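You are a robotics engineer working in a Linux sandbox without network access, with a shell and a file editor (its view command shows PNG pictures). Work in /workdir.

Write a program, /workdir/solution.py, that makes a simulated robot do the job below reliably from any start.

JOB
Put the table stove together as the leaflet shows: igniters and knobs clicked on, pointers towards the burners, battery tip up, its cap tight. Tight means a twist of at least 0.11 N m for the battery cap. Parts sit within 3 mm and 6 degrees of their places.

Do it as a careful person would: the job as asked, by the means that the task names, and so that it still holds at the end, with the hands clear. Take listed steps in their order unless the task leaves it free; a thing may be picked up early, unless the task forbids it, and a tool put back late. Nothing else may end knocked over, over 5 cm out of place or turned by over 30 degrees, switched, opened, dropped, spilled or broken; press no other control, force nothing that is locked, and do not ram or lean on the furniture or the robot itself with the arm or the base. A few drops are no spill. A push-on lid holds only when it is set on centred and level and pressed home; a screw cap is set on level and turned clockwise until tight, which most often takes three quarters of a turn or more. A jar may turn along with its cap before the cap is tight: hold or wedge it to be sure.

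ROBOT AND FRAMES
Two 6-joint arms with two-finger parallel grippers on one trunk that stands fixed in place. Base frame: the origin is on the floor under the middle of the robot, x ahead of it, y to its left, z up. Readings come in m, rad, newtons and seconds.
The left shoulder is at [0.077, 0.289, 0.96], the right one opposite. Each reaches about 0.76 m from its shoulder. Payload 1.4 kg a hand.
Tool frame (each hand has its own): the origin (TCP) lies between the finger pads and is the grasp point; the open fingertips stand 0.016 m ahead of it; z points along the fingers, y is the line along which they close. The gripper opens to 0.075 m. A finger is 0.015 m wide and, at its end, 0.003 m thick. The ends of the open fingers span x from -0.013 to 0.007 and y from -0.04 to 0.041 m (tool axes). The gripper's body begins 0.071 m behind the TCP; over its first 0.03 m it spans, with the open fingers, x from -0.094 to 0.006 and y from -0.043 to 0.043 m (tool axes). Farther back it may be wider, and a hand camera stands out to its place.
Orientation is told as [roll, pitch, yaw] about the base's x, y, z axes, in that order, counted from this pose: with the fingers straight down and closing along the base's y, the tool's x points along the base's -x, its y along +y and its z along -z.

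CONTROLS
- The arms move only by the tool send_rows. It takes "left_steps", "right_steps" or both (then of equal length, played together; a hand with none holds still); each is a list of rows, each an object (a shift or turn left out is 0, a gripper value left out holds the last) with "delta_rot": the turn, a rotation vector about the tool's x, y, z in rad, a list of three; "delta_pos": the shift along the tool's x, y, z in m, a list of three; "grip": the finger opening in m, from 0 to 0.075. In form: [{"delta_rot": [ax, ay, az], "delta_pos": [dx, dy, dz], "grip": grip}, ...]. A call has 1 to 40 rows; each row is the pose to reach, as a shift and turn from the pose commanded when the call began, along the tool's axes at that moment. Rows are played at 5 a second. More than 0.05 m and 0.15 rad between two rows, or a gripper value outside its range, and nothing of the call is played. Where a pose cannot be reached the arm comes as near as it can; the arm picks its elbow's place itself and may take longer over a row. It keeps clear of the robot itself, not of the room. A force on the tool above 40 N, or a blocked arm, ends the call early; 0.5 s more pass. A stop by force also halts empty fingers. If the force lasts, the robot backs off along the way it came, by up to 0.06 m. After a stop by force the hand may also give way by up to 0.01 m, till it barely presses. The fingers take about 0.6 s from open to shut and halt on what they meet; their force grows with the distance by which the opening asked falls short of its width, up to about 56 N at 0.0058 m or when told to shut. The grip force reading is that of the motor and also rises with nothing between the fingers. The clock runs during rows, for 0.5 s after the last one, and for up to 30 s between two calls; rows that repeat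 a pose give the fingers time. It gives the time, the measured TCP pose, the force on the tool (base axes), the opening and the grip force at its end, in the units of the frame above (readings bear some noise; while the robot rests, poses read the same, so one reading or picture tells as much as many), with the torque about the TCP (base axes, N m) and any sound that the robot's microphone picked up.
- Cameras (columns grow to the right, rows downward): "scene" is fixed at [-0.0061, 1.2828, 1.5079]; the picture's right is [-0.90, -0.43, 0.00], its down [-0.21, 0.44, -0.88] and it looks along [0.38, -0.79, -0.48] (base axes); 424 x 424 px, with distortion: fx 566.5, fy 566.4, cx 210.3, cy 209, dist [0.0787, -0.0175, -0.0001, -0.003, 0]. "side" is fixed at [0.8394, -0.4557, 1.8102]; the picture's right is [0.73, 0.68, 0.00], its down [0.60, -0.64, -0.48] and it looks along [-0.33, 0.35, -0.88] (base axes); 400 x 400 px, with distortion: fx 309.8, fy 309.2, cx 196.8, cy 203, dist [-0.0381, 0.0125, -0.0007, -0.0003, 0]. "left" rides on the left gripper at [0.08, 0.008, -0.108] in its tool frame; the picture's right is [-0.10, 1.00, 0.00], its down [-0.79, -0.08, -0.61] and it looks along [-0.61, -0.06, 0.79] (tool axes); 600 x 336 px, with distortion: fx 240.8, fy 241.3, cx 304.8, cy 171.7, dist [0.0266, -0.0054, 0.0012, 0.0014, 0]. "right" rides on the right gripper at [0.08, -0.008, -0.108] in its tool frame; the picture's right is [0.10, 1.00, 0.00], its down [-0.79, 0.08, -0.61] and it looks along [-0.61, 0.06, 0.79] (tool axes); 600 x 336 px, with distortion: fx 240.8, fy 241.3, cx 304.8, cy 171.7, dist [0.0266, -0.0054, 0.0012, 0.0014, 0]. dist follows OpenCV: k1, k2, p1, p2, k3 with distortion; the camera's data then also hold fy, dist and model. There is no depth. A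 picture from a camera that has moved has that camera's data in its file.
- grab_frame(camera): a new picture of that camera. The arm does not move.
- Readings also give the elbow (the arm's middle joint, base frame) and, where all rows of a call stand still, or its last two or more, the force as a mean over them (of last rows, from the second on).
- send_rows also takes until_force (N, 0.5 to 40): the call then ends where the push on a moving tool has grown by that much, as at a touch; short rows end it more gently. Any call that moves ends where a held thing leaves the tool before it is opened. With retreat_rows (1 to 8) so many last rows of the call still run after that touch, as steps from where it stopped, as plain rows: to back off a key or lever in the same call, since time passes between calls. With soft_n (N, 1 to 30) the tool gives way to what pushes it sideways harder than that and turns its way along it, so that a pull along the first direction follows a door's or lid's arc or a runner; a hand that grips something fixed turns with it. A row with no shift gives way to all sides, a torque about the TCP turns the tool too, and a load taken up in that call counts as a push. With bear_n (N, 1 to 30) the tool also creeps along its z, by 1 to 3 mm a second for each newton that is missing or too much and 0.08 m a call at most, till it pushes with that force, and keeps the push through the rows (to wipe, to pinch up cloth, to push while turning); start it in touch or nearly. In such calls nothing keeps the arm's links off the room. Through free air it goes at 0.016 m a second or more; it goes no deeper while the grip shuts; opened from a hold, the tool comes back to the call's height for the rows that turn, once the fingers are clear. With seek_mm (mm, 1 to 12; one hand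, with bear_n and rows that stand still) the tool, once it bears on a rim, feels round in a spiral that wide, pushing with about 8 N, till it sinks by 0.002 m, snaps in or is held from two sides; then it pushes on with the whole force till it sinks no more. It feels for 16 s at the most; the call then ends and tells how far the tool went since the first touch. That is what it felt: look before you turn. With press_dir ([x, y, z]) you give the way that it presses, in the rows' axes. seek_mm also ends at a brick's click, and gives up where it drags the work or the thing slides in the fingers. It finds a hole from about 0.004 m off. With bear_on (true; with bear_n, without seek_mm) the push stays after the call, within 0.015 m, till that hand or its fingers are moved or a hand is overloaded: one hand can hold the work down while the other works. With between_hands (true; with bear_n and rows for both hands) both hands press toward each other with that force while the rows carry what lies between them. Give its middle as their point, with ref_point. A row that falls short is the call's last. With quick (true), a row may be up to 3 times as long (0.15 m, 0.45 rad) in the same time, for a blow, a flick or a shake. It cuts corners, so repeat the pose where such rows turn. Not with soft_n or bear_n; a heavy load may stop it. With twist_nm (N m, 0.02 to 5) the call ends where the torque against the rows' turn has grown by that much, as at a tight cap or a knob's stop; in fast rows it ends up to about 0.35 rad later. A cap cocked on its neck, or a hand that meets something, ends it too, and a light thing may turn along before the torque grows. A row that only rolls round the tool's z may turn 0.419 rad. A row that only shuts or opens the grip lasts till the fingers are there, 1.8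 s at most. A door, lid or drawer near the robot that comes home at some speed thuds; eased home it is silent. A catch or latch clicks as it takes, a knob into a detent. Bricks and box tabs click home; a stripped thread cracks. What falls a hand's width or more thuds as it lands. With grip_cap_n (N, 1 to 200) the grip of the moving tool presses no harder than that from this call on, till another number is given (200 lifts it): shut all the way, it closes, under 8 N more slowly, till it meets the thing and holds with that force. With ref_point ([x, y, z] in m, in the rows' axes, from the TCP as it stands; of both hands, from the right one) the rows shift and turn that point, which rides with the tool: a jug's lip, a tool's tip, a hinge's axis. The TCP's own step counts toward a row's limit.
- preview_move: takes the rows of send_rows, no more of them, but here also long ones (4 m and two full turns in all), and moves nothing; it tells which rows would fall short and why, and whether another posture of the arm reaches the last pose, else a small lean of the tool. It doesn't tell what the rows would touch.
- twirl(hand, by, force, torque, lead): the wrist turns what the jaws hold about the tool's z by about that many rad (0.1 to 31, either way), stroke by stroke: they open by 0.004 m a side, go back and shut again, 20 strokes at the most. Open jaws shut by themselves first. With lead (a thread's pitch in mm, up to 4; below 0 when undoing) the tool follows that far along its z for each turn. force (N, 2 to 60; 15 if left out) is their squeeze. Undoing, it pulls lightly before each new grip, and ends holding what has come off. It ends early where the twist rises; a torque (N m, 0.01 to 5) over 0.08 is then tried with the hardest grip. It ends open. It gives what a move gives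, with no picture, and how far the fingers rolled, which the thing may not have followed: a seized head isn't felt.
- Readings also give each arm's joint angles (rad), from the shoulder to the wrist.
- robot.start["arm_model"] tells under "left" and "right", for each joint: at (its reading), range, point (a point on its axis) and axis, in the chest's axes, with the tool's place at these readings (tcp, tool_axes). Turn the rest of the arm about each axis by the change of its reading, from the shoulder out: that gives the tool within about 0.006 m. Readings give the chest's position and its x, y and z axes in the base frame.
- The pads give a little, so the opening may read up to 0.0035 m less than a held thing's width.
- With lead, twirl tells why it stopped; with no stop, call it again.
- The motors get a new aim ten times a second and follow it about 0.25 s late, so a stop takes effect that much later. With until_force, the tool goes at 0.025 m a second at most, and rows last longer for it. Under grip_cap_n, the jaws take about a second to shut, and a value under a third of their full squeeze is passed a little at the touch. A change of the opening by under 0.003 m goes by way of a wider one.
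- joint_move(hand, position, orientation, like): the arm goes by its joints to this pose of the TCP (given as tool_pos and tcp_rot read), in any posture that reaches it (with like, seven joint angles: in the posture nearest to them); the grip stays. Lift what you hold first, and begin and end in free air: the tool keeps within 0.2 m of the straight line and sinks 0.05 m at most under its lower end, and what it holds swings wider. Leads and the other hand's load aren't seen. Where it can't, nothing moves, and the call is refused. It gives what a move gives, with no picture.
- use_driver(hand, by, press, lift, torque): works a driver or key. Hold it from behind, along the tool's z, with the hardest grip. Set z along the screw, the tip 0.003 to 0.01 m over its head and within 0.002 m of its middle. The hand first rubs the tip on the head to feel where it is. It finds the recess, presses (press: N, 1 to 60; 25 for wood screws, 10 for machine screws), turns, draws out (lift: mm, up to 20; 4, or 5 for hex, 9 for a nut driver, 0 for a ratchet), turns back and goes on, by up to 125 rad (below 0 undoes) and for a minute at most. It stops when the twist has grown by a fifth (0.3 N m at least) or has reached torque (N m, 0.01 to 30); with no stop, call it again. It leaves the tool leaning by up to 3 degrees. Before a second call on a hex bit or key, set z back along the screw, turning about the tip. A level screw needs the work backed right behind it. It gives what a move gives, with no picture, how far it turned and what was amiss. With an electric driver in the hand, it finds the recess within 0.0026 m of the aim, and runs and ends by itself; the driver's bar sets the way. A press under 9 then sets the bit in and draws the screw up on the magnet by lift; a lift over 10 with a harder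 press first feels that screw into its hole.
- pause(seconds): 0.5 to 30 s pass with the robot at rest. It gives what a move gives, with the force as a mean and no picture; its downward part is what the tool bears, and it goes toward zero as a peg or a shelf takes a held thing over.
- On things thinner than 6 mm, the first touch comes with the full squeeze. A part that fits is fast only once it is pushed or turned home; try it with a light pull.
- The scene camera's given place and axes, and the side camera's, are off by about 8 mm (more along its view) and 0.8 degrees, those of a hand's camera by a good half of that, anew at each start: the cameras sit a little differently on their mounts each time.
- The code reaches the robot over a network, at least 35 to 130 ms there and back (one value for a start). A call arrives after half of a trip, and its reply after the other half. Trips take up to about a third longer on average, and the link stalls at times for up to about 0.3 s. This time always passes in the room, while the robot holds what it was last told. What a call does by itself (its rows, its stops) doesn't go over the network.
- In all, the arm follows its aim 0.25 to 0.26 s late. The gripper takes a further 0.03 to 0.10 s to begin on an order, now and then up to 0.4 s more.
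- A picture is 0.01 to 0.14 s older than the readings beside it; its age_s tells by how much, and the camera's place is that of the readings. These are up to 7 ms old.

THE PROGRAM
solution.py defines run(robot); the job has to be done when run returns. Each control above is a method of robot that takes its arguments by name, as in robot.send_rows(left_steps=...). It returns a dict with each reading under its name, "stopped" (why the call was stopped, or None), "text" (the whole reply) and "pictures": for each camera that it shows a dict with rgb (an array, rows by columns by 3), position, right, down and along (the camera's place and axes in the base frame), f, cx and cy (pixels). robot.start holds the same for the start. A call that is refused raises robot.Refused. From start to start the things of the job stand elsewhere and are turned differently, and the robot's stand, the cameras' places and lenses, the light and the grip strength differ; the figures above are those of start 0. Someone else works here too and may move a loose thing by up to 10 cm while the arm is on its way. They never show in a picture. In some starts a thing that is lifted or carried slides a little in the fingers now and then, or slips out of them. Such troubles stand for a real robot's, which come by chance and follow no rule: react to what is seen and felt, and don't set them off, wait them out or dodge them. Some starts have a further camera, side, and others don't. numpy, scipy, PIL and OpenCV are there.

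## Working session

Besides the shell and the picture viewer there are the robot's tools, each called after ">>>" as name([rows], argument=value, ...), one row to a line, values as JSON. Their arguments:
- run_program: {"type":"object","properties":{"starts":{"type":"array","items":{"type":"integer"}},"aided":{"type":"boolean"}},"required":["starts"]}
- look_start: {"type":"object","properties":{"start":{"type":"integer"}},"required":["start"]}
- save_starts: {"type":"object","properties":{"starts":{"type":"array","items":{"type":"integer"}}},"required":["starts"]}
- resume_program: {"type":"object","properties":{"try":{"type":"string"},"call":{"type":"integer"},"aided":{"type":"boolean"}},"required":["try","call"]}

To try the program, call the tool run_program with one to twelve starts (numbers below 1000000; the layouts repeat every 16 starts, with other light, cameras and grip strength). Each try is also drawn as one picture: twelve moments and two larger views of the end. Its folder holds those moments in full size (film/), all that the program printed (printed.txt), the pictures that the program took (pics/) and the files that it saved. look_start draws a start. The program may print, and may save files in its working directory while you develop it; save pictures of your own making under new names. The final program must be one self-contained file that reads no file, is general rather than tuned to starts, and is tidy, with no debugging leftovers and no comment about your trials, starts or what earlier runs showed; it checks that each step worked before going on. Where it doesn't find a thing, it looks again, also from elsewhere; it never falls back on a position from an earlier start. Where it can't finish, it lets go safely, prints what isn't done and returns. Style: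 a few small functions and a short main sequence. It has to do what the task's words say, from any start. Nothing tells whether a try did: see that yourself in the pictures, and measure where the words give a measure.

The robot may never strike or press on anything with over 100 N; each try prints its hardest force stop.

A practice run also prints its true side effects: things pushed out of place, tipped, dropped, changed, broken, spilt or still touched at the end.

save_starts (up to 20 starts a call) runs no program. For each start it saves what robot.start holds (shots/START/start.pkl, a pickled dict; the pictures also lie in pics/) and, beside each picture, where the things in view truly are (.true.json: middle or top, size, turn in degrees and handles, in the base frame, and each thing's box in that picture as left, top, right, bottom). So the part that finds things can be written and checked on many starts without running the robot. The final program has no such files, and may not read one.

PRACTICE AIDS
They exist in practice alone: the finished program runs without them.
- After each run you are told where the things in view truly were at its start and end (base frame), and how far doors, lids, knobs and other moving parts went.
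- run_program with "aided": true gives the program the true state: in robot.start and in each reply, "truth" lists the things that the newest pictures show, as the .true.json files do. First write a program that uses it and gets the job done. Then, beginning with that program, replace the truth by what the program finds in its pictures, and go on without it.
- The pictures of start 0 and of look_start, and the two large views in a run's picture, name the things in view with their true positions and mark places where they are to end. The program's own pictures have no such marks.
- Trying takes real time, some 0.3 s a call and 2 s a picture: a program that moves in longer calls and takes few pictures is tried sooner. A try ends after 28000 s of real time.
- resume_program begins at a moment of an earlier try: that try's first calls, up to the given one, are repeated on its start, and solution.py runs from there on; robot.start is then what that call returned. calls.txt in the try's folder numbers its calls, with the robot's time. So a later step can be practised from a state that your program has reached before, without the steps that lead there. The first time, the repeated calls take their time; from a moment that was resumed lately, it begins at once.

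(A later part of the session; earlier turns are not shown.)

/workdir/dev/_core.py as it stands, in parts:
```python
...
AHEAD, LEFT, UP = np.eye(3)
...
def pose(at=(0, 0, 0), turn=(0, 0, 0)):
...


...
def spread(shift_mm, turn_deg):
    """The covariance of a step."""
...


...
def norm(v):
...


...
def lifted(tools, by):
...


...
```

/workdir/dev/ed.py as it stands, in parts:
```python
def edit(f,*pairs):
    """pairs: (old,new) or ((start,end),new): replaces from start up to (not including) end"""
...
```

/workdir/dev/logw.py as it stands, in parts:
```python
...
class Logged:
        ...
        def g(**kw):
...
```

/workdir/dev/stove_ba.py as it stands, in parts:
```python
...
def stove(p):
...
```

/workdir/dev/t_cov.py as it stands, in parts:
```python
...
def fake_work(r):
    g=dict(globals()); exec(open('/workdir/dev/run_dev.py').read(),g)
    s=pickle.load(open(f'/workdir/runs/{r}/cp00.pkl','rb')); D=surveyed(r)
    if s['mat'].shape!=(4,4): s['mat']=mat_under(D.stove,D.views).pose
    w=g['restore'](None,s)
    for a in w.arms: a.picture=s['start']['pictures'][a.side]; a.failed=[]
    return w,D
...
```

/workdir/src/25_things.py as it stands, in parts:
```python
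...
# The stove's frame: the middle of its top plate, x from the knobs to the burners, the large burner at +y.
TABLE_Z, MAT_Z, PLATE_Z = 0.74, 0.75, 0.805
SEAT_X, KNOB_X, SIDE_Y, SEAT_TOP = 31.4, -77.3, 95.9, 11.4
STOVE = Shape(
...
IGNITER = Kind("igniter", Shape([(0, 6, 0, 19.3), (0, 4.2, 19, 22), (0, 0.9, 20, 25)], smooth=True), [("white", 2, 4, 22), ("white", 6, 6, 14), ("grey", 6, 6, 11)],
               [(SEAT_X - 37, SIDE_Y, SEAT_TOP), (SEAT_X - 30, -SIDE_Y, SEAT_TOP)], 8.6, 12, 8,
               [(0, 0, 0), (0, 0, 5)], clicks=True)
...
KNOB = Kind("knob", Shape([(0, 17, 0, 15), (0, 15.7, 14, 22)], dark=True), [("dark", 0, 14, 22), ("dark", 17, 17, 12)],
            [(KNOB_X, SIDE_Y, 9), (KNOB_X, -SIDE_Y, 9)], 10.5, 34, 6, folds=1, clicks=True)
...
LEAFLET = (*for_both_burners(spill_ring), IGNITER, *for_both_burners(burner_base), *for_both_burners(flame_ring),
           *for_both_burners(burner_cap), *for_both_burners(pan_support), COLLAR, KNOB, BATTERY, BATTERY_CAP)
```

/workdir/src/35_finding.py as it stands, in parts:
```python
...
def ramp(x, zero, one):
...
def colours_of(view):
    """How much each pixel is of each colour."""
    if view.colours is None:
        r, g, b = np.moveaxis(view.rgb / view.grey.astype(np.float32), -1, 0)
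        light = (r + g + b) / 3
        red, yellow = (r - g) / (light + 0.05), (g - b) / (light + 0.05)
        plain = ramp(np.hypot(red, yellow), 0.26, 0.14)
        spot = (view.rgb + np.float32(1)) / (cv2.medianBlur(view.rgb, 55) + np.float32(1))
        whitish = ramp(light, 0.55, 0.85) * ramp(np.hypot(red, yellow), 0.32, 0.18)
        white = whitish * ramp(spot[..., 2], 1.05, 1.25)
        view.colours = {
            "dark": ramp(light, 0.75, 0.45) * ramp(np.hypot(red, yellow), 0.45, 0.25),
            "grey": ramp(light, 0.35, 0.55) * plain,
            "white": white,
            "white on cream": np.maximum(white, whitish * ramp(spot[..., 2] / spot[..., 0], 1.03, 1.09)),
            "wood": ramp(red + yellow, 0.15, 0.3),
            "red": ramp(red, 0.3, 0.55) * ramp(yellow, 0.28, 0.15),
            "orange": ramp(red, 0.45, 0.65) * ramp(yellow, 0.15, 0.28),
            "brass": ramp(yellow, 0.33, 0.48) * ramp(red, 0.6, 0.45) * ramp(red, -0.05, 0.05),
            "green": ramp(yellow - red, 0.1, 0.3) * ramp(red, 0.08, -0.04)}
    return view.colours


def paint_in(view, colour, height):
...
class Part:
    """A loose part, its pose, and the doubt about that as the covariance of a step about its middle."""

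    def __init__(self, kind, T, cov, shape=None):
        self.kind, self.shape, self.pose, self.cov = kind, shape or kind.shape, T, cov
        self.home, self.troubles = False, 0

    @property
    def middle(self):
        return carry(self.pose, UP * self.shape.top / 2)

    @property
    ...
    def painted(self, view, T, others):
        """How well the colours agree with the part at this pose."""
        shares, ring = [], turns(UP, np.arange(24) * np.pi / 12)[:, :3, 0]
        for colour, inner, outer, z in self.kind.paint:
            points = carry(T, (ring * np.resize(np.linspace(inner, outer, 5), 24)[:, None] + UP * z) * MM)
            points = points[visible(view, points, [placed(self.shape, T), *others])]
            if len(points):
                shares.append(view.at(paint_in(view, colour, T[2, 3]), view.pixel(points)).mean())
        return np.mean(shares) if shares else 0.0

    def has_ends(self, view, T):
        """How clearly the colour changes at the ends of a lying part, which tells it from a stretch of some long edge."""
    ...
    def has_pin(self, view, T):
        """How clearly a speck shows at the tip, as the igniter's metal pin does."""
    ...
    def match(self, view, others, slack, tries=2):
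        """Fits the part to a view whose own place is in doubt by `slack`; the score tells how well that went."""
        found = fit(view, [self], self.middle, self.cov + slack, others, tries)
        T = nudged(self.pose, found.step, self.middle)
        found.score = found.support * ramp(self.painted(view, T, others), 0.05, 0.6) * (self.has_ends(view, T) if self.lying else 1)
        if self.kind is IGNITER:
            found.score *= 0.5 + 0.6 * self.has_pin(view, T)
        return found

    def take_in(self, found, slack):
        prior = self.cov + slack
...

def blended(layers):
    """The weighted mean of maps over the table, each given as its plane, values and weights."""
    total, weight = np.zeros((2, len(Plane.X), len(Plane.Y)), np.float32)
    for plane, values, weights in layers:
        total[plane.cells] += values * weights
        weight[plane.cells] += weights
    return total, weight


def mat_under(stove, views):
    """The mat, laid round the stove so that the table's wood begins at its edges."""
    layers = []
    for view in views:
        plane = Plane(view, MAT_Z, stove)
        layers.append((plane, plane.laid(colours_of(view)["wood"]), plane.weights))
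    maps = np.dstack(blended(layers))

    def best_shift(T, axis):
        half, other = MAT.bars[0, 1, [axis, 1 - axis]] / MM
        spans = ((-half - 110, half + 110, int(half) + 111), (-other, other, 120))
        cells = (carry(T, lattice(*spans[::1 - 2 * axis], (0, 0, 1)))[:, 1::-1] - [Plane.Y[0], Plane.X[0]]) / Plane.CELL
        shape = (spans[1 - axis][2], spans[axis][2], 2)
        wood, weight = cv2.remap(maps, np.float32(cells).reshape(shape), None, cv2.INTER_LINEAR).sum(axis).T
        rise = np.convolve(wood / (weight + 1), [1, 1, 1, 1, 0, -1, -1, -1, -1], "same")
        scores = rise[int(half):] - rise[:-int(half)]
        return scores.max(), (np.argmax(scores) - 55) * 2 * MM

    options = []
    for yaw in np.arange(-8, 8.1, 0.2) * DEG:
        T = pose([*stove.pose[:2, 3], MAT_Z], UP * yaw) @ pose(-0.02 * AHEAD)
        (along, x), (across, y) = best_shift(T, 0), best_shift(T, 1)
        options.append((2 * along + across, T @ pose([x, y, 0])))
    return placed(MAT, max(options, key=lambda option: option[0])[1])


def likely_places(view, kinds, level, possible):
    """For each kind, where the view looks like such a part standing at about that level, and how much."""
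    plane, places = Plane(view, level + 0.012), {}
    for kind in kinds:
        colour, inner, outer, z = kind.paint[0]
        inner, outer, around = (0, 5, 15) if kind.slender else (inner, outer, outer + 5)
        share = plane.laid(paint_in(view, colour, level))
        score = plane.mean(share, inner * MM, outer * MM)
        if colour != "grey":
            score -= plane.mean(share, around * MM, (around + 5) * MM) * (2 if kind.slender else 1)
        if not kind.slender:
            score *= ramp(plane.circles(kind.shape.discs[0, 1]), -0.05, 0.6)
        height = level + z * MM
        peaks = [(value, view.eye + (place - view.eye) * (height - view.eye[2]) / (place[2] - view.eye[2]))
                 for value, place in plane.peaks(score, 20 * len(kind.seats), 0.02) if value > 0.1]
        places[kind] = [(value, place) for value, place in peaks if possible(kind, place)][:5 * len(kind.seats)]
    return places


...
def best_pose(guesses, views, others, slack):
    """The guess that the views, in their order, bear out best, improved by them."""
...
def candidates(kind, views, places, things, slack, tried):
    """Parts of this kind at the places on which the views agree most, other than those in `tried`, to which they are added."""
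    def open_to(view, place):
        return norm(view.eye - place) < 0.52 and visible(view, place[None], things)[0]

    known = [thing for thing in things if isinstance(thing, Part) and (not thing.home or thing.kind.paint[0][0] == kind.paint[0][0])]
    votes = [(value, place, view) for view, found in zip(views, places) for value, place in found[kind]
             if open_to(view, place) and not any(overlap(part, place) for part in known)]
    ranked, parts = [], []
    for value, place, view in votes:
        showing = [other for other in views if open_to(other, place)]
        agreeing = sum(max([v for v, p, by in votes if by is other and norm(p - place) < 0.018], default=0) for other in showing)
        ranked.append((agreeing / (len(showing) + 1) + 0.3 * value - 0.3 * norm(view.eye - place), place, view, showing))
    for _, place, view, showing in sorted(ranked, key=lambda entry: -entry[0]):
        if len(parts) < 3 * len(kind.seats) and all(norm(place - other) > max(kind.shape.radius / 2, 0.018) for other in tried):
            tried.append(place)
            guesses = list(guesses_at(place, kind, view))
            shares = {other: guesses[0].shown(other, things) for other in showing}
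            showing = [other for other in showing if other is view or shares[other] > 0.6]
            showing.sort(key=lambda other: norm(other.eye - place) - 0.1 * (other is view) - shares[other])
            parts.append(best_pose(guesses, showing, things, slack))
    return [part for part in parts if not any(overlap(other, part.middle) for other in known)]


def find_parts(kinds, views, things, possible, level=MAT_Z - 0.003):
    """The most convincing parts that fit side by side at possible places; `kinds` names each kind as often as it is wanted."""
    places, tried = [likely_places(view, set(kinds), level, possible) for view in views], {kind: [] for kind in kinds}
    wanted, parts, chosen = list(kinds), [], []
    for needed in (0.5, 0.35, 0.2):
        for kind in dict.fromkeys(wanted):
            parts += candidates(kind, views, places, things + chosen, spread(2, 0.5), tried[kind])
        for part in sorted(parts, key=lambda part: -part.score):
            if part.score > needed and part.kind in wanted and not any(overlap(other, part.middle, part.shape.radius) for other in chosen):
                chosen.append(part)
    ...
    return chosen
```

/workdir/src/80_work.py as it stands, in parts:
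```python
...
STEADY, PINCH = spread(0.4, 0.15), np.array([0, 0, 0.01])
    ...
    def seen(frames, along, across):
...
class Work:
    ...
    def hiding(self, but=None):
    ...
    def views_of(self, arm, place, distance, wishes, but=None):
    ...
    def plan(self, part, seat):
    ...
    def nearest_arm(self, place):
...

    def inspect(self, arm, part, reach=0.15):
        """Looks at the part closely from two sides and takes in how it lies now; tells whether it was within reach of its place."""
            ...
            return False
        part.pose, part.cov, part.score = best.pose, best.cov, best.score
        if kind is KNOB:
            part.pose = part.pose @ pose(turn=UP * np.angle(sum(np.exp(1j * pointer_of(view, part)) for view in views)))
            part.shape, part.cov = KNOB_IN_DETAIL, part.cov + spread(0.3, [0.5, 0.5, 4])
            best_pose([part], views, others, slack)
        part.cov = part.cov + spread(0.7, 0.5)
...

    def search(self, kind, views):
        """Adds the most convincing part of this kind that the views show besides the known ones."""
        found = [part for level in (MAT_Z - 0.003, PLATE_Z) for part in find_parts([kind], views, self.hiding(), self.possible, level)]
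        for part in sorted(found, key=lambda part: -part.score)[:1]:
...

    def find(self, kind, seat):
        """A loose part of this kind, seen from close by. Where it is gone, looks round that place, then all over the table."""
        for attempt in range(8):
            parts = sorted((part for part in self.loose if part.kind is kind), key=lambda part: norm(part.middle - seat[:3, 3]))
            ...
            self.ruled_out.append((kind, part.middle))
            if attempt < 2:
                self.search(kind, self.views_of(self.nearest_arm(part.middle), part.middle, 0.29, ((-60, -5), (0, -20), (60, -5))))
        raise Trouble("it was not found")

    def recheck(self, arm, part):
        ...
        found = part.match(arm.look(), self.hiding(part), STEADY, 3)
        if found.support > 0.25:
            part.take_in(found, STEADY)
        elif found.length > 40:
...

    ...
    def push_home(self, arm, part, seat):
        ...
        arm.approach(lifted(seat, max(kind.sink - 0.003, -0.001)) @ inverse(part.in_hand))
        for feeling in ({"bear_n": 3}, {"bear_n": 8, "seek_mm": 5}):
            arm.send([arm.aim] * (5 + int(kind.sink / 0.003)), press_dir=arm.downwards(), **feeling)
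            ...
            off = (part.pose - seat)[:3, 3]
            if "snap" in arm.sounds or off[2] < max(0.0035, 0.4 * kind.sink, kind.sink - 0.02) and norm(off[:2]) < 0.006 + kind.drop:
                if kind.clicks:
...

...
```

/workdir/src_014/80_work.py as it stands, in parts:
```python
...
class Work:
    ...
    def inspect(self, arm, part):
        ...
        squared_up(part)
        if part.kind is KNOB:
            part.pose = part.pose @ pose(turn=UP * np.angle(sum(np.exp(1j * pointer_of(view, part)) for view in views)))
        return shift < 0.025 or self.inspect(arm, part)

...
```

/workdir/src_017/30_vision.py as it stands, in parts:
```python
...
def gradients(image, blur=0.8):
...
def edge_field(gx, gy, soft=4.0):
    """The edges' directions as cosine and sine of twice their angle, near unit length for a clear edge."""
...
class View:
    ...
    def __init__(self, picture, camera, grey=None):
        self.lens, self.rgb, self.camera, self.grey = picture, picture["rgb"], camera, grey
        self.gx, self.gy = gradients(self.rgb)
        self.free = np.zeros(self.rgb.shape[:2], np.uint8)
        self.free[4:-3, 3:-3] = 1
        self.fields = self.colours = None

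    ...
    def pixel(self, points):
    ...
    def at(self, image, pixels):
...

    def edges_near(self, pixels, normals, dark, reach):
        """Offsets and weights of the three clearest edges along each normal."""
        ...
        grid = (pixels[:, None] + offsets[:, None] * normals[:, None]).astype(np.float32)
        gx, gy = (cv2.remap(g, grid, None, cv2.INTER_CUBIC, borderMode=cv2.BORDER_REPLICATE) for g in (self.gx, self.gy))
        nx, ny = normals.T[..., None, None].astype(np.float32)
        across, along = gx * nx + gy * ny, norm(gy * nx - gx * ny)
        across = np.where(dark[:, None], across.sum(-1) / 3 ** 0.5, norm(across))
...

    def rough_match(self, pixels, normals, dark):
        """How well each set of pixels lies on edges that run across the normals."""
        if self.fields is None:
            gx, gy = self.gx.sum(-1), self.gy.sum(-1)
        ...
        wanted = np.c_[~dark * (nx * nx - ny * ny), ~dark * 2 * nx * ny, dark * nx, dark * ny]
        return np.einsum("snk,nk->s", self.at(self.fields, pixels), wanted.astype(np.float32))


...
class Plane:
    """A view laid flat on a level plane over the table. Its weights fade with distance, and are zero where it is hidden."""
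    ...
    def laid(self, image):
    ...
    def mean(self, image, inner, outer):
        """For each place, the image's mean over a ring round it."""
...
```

View /workdir/v/a.png

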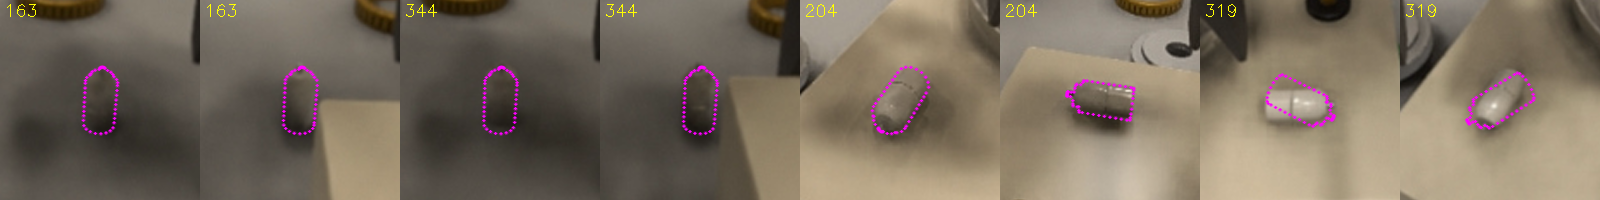

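```bash
cd /workdir; cat > dev/t_mem.py <<'E'
from t_cov import *
import resource
rss=lambda:resource.getrusage(resource.RUSAGE_SELF).ru_maxrss//1024
w,D=fake_work('018_start1063'); w.loose=[]; a=rss(); t=time.time(); P=find_parts([k for k in LEAFLET for _ in k.seats],D.views,w.hiding(),w.possible); print(len(D.views),a,rss(),len(P),'%.0fs'%(time.time()-t))
for n in('igniter','battery'):
    w.loose=P; p=[p for p in P if p.kind.name==n][0]; p.pose=lifted(p.pose,-.003)@pose(UP*.009,LEFT*1.57); t=time.time()
    try: w.plan(p,w.stove.pose@p.kind.seats[0])
    except Trouble: pass
    print(rss(),'%.0fs'%(time.time()-t))
E
python dev/t_mem.py >/dev/null; python dev/t_mem.py; cat > /tmp/e4.py <<'E'
import sys; sys.path.insert(0,'/workdir/dev')
from ed import edit
edit('src/30_vision.py',
('''        self.gx, self.gy = gradients(self.rgb)
''',''),
('self.fields = self.colours = None','self.colours = None'),
('''    def edges_near(self''','''    @functools.lru_cache(6)
    def slopes(self):
        return gradients(self.rgb)

    @functools.lru_cache(6)
    def fields(self):
        """The directions of all edges, and those from dark to light."""
        gx, gy = (g.sum(-1) for g in self.slopes())
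        length = np.sqrt(gx * gx + gy * gy + 20 ** 2)
        return cv2.GaussianBlur(np.dstack([*edge_field(*self.slopes()), gx / length, gy / length]) * self.free[..., None], (0, 0), 1.2)

    def edges_near(self'''),
('for g in (self.gx, self.gy))','for g in self.slopes())'),
(('        if self.fields is None:','        nx, ny = normals.T\n        wanted'),''),
('self.at(self.fields, pixels)','self.at(self.fields(), pixels)'))
edit('src/35_finding.py',
('"""How much each pixel is of each colour."""','"""How much each pixel is of each colour, from 0 to 255."""'),
('        view.colours = {\n','        shares = {\n'),
('''0.08, -0.04)}
''','''0.08, -0.04)}
        view.colours = {colour: np.uint8(255 * share) for colour, share in shares.items()}
'''),
('view.pixel(points)).mean())','view.pixel(points)).mean() / 255)'),
('plane.laid(colours_of(view)["wood"])','plane.laid(colours_of(view)["wood"]) / np.float32(255)'),
('plane.laid(paint_in(view, colour, level))','plane.laid(paint_in(view, colour, level)) / np.float32(255)'),
(('''    layers = []
    for view in views:''','''    def best_shift'''),'''    maps = np.zeros((len(Plane.X), len(Plane.Y), 2), np.float32)
    for view in views:
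        plane = Plane(view, MAT_Z, stove)
        maps[plane.cells] += np.dstack([plane.laid(colours_of(view)["wood"]) / 255 * plane.weights, plane.weights])

'''),
(('def blended(','def mat_under'),''),
(('''        found.score = found.support * ramp(self.painted''','''        return found

    def take_in'''),'''        likeness = ramp(self.painted(view, T, others), 0.05, 0.6) * (self.has_ends(view, T) if self.lying else 1)
        found.score = found.support * max(likeness, self.familiar)
        if self.kind is IGNITER:
            found.score *= 0.5 + 0.6 * self.has_pin(view, T)
'''),
('''    """A loose part, its pose, and the doubt about that as the covariance of a step about its middle."""

    def __init__(self, kind, T, cov, shape=None):''','''    """A part, its pose, and the doubt about that as the covariance of a step about its middle.

    Shadows spoil colours, so a part that was seen before is granted at least the likeness `familiar`.
    """

    def __init__(self, kind, T, cov, shape=None, familiar=0):'''),
('self.home, self.troubles = False, 0','self.familiar, self.home, self.troubles = familiar, False, 0'),
)
edit('src/80_work.py',
(('    def inspect(self, arm, part, reach','        part.pose, part.cov, part.score = best'),'''    def sighting(self, part, views, reach):
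        """The pose that the views bear out best: near the one known, or another within reach of it."""
        kind, others, slack = part.kind, self.hiding(part), spread(1, 0.3)
        options = [best_pose([Part(kind, part.pose, part.cov + spread(4, 3), familiar=0.8)], views, others, slack)]
        for level in LEVELS[:1 + (part.middle[2] > PLATE_Z)]:
            options += candidates(kind, views, [likely_places(view, [kind], level, self.possible) for view in views], others, slack, [])
        for found in options:
            found.shift = norm(found.middle - part.middle)
            found.score -= 0.1 * ramp(found.shift, 0.01, 0.04) + (found.shift > reach)
        return max(options, key=lambda found: found.score)

    def inspect(self, arm, part, reach=0.16):
        """Looks at the part closely, and if need be from farther off, and takes in how it lies now; tells whether it was seen."""
        for distance, wishes, needed in ((0.16, ((-55, 10), (55, 10)), 0.3), (0.25, ((60, -5), (0, -20), (-60, -5)), 0.22)):
            views = self.views_of(arm, part.middle, distance + 0.8 * part.shape.radius, wishes, part)
            best = self.sighting(part, views, reach)
            if best.score > needed + 0.04 * part.troubles:
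                break
        else:
            return False
'''),
('''        if kind is KNOB:
            part.pose = part.pose @''','''        if part.kind is KNOB:
            part.pose = part.pose @'''),
('best_pose([part], views, others, slack)','best_pose([part], views, self.hiding(part), spread(1, 0.3))'),
('for level in (MAT_Z - 0.003, PLATE_Z) for part in find_parts([kind], views, self.hiding(), self.possible, level)]','for level in LEVELS for part in find_parts([kind], views, self.hiding(), self.possible, level)]'),
('''            if attempt < 2:
                self.search(kind, self.views_of(self.nearest_arm(part.middle), part.middle, 0.29, ((-60, -5), (0, -20), (60, -5))))
''',''),
('for attempt in range(8):','for _ in range(8):'),
('''Where it is gone, looks round that place, then all over the table."""''','''Where none is known, looks all over the table."""'''),
('''        if found.support > 0.25:
            part.take_in(found, STEADY)''','''        if found.support > (0.17 if part.kind is IGNITER else 0.25):
            part.take_in(found, STEADY)'''),
('''        for feeling in ({"bear_n": 3}, {"bear_n": 8, "seek_mm": 5}):''','''        for feeling, play in (({"bear_n": 3}, 0.003), ({"bear_n": 8, "seek_mm": 5}, 0.006)):'''),
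('< 0.006 + kind.drop','< play + kind.drop'),
)
edit('src/35_finding.py',('def find_parts(kinds, views, things, possible, level=MAT_Z - 0.003):','def find_parts(kinds, views, things, possible, level=LEVELS[0]):'))
edit('src/25_things.py',('TABLE_Z, MAT_Z, PLATE_Z = 0.74, 0.75, 0.805\n','MAT_Z, PLATE_Z = 0.75, 0.805\nLEVELS = MAT_Z - 0.003, PLATE_Z\n'))
E
python /tmp/e4.py; grep -n TABLE_Z src/*; python dev/t_mem.py
```

```text
30 250 575 18 28s
765 34s
765 13s
30 111 240 18 44s
414 18s
414 14s
```

```bash
cd /workdir; ls; wc -l src/*; free -m
```

```text
dev
pics
runs
shots
solution.py
src
src_014
src_017
start0
v
   97 src/10_geometry.py
   86 src/20_shapes.py
   86 src/25_things.py
  205 src/30_vision.py
  264 src/35_finding.py
   63 src/40_hand.py
  257 src/50_arm.py
  113 src/60_scene.py
  114 src/70_plan.py
  391 src/80_work.py
   14 src/90_main.py
 1690 total
               total        used        free      shared  buff/cache   available
Mem:            3984         356        3463          13         401        3628
Swap:              0           0           0
```

```bash
cd /workdir; cat src/60_scene.py src/70_plan.py
```

```text
# ---------------------------------------------------------------- moving about the table

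# The robot's own body, where the arms' readings have it.
BODY = placed(Shape([(0, 68, 860, 1020, 54, y) for y in (-300, 300)], [((-200, -435, 740), (165, 435, 864))]))


def tool_facing(heading, pitch):
    """Tool poses at the origin whose fingers lean by the pitch from straight down towards the heading."""
    heading, pitch = (a.ravel() for a in np.meshgrid(heading, pitch))
    return turns(UP, heading) @ turns(LEFT, -pitch) @ FINGERS_DOWN


def lifted(tools, by):
    return pose(UP * by) @ tools


def clearance(tools, gap, things, load=None):
    """For each tool pose, how far the hand and its load keep from the things, up to 50 mm."""
    points, room = hand_points(gap)
    if load is not None:
        carried = carry(load.in_hand, load.shape.points[::3])
        points, room = np.vstack([points, carried]), np.r_[room, np.zeros(len(carried))]
    gaps = np.full((len(tools), len(points)), 0.055)
    for thing in things:
        shape, local = thing.shape, inverse(thing.pose) @ tools
        close = np.flatnonzero(norm(local[:, :3, 3] - local[:, :3, 3].clip(*shape.box)) < 0.25)
        spots = carry(local[close], points)
        rows, columns = np.nonzero(((spots > shape.box[0] - 0.05) & (spots < shape.box[1] + 0.05)).all(-1))
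        gaps[close[rows], columns] = np.minimum(gaps[close[rows], columns], shape.distance(spots[rows, columns]))
    return (gaps - room).min(-1).clip(None, 0.05)


def clearance_at(arm, joints, gap, things, load=None):
    """The same for a stack of joint angles, with the robot's body among the things."""
    return np.minimum(clearance(arm.tool_at(joints), gap, things, load), clearance(arm.chain.tool(joints), gap, [BODY], load) - 0.003)


def raised(arm, q, height):
    """Joint angles that hold the tool at the height or above, as nearly over its place at q as the arm can."""
    tool = arm.tool_at(q)
    inward = unit((arm.chain.foot - tool[:3, 3]) * [1, 1, 0])
    options = [nudged(lifted(tool, max(height - tool[2, 3], 0)), np.r_[inward * pull, np.cross(UP, inward) * -lean], tool[:3, 3])
               for lean in (0, 0.15, 0.3, 0.5) for pull in (0, 0.01, -0.01, 0.02, -0.02, 0.04, -0.04, 0.06, 0.09)]
    joints = arm.joints_for(np.array(options))
    return next((q for q in joints if arm.chain.room(q) > 0.02), q)


def route(arm, goal, things, load=None):
    """The lowest path to the goal's joint angles that keeps clear of everything."""
    def slack(path):
        joints = np.vstack([np.linspace(a, b, int(norm(b - a) / 0.04) + 2) for a, b in zip([arm.q, *path], path)])
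        places, gaps = arm.tool_at(joints)[:, :3, 3], clearance_at(arm, joints, arm.gap, things, load)
        wanted = [gaps[i] - 0.001 + 0.25 * norm(places - places[i]) for i in (0, -1)]
        return (gaps - np.minimum(np.minimum(*wanted), 0.04 if load else 0.025)).min()

    ends, tried = arm.tool_at(np.array([arm.q, goal]))[:, :3, 3], []
    level = max(ends[:, 2].max(), PLATE_Z + 0.04 if norm(ends[0] - ends[1]) > 0.12 else 0)
    for lift in (None, 0, 0.02, 0.04, 0.07, 0.1, 0.14, 0.18)[int(ends[:, 2].min() < level - 0.04):]:
        path = [goal] if lift is None else [raised(arm, arm.q, level + lift), raised(arm, goal, level + lift), goal]
        tried.append((slack(path), path))
        if tried[-1][0] >= 0:
            break
    return max(tried, key=lambda entry: entry[0])[1]


def stations(arm, target, distance, things, headings, pitches):
    """Joint angles from which the camera has the target in the free part of its picture, and which of them are usable.

    The headings are counted from the arm's own; they and the pitches are in degrees.
    """
    away = target - arm.chain.foot
    tools = tool_facing(np.arctan2(away[1], away[0]) + headings * DEG, pitches * DEG)
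    tools[:, :3, 3] = target - tools[:, :3, :3] @ (arm.mount[:3, 3] + distance * np.array([-0.36, 0, 0.93]))
    joints = arm.joints_for(tools)
    usable = arm.chain.room(joints) > 0.08
    usable[usable] = clearance_at(arm, joints[usable], OPEN, things) > 0.02
    return joints, usable


def vantage(arm, target, distance, things, heading, pitch):
    """Joint angles for a look at the target from about that distance, heading and pitch; or None."""
    headings, pitches, best = np.arange(-90, 91, 15), np.arange(-25, 46, 5), (np.inf, None)
    for farther in (0, 0.04, 0.09):
        joints, usable = stations(arm, target, distance + farther, things, headings, pitches)
        cost = (abs(pitches - pitch)[:, None] + 0.25 * abs(headings - heading)).ravel() + 400 * farther
        eyes = (arm.tool_at(joints) @ arm.mount)[:, :3, 3]
        for thing in things:
            cost += 60 * thing.shape.hides(carry(inverse(thing.pose), eyes), carry(inverse(thing.pose), target))
        cost[~usable] = np.inf
        best = min(best, (cost.min(), joints[np.argmin(cost)]), key=lambda option: option[0])
    return best[1]


def covering_views(arms, places, stove, things, rng):
    """For each arm, joint angles for looks that between them show each of the places a few times from near."""
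    options, shares = [], []
    for arm in arms:
        blank = arm.view(OPEN)
        for target in rng.permutation(places)[:70]:
            joints, usable = stations(arm, target, rng.uniform(0.25, 0.3), things, rng.uniform(-90, 90, 3), rng.uniform(-25, 40, 4))
            for q in joints[usable]:
                camera = arm.tool_at(q) @ arm.mount
                shown = blank.shows(carry(blank.camera @ inverse(camera), places)) & in_sight(camera[:3, 3], places, [stove])
                options.append((arm, q))
                shares.append(shown * ramp(norm(places - camera[:3, 3]), 0.45, 0.27))
    shares, wanted, chosen = np.array(shares), np.ones(len(places)), []
    while len(chosen) < 24 and (shares @ wanted).max() > 0.004 * len(places):
        best = np.argmax(shares @ wanted)
        chosen.append(options[best])
        wanted, shares[best] = wanted * (1 - 0.7 * shares[best]), 0
    return sorted(chosen, key=lambda option: (option[0].side, option[1][0]))


# ---------------------------------------------------------------- planning grasps

HEADINGS = turns(UP, np.arange(24) * np.pi / 12)


def opening_for(kind):
    return min(kind.width + 0.02, OPEN)


def crowding(gaps):
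    return np.where(gaps > -0.0035, 4 * np.exp((0.002 - gaps) / 0.0025), np.inf)


@functools.cache
def grasps_of(kind):
    """Tool poses in the part's frame, by heading and by style, and what each of them costs."""
    styles, costs, pitches = [], [], np.r_[-30:20:5, 20:60:2.5]
    if kind.slender:
        pitches = np.r_[-120:-60:10, -65:-30:5, pitches, 60, 65, 70:121:10]
    for (rank, offset), pitch in itertools.product(enumerate(kind.offsets), pitches * DEG):
        tool = tool_facing([0], [pitch])[0]
        pinch = carry(tool, np.array([0.6 + 3 * np.clip(pitch / 0.5, -1, 1), 0, 15.3]) * MM)
        corners = carry(tool, finger_corners(0)[0, 0]) - pinch * AHEAD
        deeper = np.sign(pitch) * max(0.004 - (np.sign(pitch) * corners[:, 0]).max(), 0)
        tool[:3, 3] = offset + [deeper - pinch[0], 0, kind.tip - corners[:, 2].min()]
        if offset[2] == 0 or 0.3 < pitch < 0.8:
            styles.append(tool)
            costs.append(min((pitch - 0.1) / (0.35 if kind is KNOB else 0.6), 2.5, key=abs) ** 2 + 0.3 * (rank == 2) + offset[2] / 0.002)
    costs = np.tile(costs + crowding(clearance(np.array(styles), opening_for(kind), [placed(kind.shape)])), (len(HEADINGS), 1))
    if kind.folds == 4:
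        costs[np.arange(len(HEADINGS)) % 6 > 0] = np.inf
    return HEADINGS[:, None] @ np.array(styles), costs


def awkwardness(arm, kind, tools, things):
    """A cost for each tool pose round a part of this kind: infinite if out of reach or blocked, high near one that failed."""
    room = np.minimum(*(arm.chain.room(arm.joints_for(lifted(tools, up))) for up in (0, 0.025)))
    reached, costs = room > 0.02, np.full(room.shape, np.inf)
    if reached.any():
        tools = tools[reached]
        gaps = clearance_at(arm, arm.joints_for(lifted(tools, 0.002)), (opening_for(kind), kind.width), things)
        again = sum(np.exp(-norm((tools - T)[:, :3, 3]) / 0.04 - norm(rotvec(inverse(T) @ tools)) / 0.4) for T in arm.failed)
        costs[reached] = 4 * np.exp(-room[reached] / 0.12) + crowding(gaps) + 5 * again
    return costs


def strain(arms, kind, T, things):
    return np.array([awkwardness(arm, kind, T @ grasps_of(kind)[0], things) for arm in arms])


def by_yaw(table):
    """The strain for each yaw at which the part may be set down."""
    return np.array([np.roll(table, -k, axis=1) for k in range(len(HEADINGS))])


def next_leg(arms, part, seat, things, spots):
    """The arm, the grasp and the pose to carry the part to: its seat, or one of the spots for a change of grasp."""
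    kind, (grasps, style), change = part.kind, grasps_of(part.kind), 4
    start = strain(arms, kind, part.pose, things) + style
    targets, ends = seat @ HEADINGS, by_yaw(strain(arms, kind, lifted(seat, kind.drop), things))
    if kind.slender:
        ends += 1.2 * style
    if kind.folds:
        targets, ends = targets[::len(HEADINGS) // kind.folds], ends[::len(HEADINGS) // kind.folds]
    if (start + ends).min() > 2.5 * change and (spots := spots()):
        rests, onward = np.vstack([by_yaw(strain(arms, kind, spot, things)) for spot in spots]), ends
        for _ in range(2):
            via = rests + (rests + style + onward.min(0) + change).min((1, 2, 3), keepdims=True)
            onward = np.vstack([ends, via])
        targets, ends = np.vstack([targets, *(spot @ HEADINGS for spot in spots)]), onward
    target, arm, heading, way = np.unravel_index(np.argmin(start + ends), ends.shape)
    cost = (start + ends).min()
    if cost == np.inf:
        raise Trouble("no grasp brings it to its place")
    return SimpleNamespace(arm=arms[arm], grasp=grasps[heading, way], target=targets[target], cost=cost,
                           last=norm(targets[target][:3, 3] - seat[:3, 3]) < 1e-6)


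def rest_for(arm, part, things, spots):
    """The best of the spots, turned as it suits, for the arm to set down the part that it holds; or None."""
    targets = (np.reshape(spots, (-1, 1, 4, 4)) @ HEADINGS).reshape(-1, 4, 4)
    costs = awkwardness(arm, part.kind, targets @ inverse(part.in_hand), things) + 10 * norm((targets - part.pose)[:, :3, 3])
    return targets[np.argmin(costs)] if np.isfinite(costs).any() else None


def stroke_for(arms, cap, things):
    """The arm, the first grasp and the angle of a long and easy clockwise stroke on the cap."""
    grasps, style = grasps_of(cap.kind)
    table = strain(arms, cap.kind, cap.pose, things) + style
    costs = np.maximum.accumulate([np.roll(table, k, axis=1) for k in range(10)])[1:]
    costs += 24 / np.arange(1, 10)[:, None, None, None]
    if costs.min() == np.inf:
        raise Trouble("no grasp can turn it")
    steps, arm, heading, way = np.unravel_index(np.argmin(costs), costs.shape)
    return arms[arm], grasps[heading, way], (steps + 1) * 2 * np.pi / len(HEADINGS)


def free_spots(part, stove, mat, others):
    """Poses on the stove's plate and on the mat in which the part can be set down for a while, the roomiest first."""
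    def inside(thing, x, y):
        return carry(thing.pose, lattice((r / MM - x, x - r / MM, 15), (r / MM - y, y - r / MM, 36), (0, 0, 1)))

    r, spots = max(part.shape.radius, part.lying * part.shape.top / 2), []
    floor = inside(mat, 175, 515)
    places = np.vstack([inside(stove, 108, 188), floor[STOVE.distance(carry(inverse(stove.pose), floor)) > r + 0.02]])
    centres = np.vstack([carry(stove.pose, np.pad(STOVE.discs[:, 4:], ((0, 0), (0, 1)))), *(other.middle for other in others)])
    gaps = (norm((places[:, None] - centres)[..., :2]) - np.r_[STOVE.discs[:, 1], [other.shape.radius for other in others]]).min(1) - r
    for i in np.argsort(0.05 * norm(places[:, :2] - [0.4, 0]) - gaps.clip(None, 0.03)):
        if gaps[i] > 0.008 and len(spots) < 30 and all(norm(places[i] - spot) > 0.06 for spot in spots):
            spots.append(places[i])
    flat = pose(UP * part.shape.radius, LEFT * np.pi / 2) @ pose(-UP * part.shape.top / 2)
    return [pose(spot) for spot in spots] + [pose(spot) @ turn @ flat for spot in spots[:5 * part.lying] for turn in HEADINGS[::3]]
```

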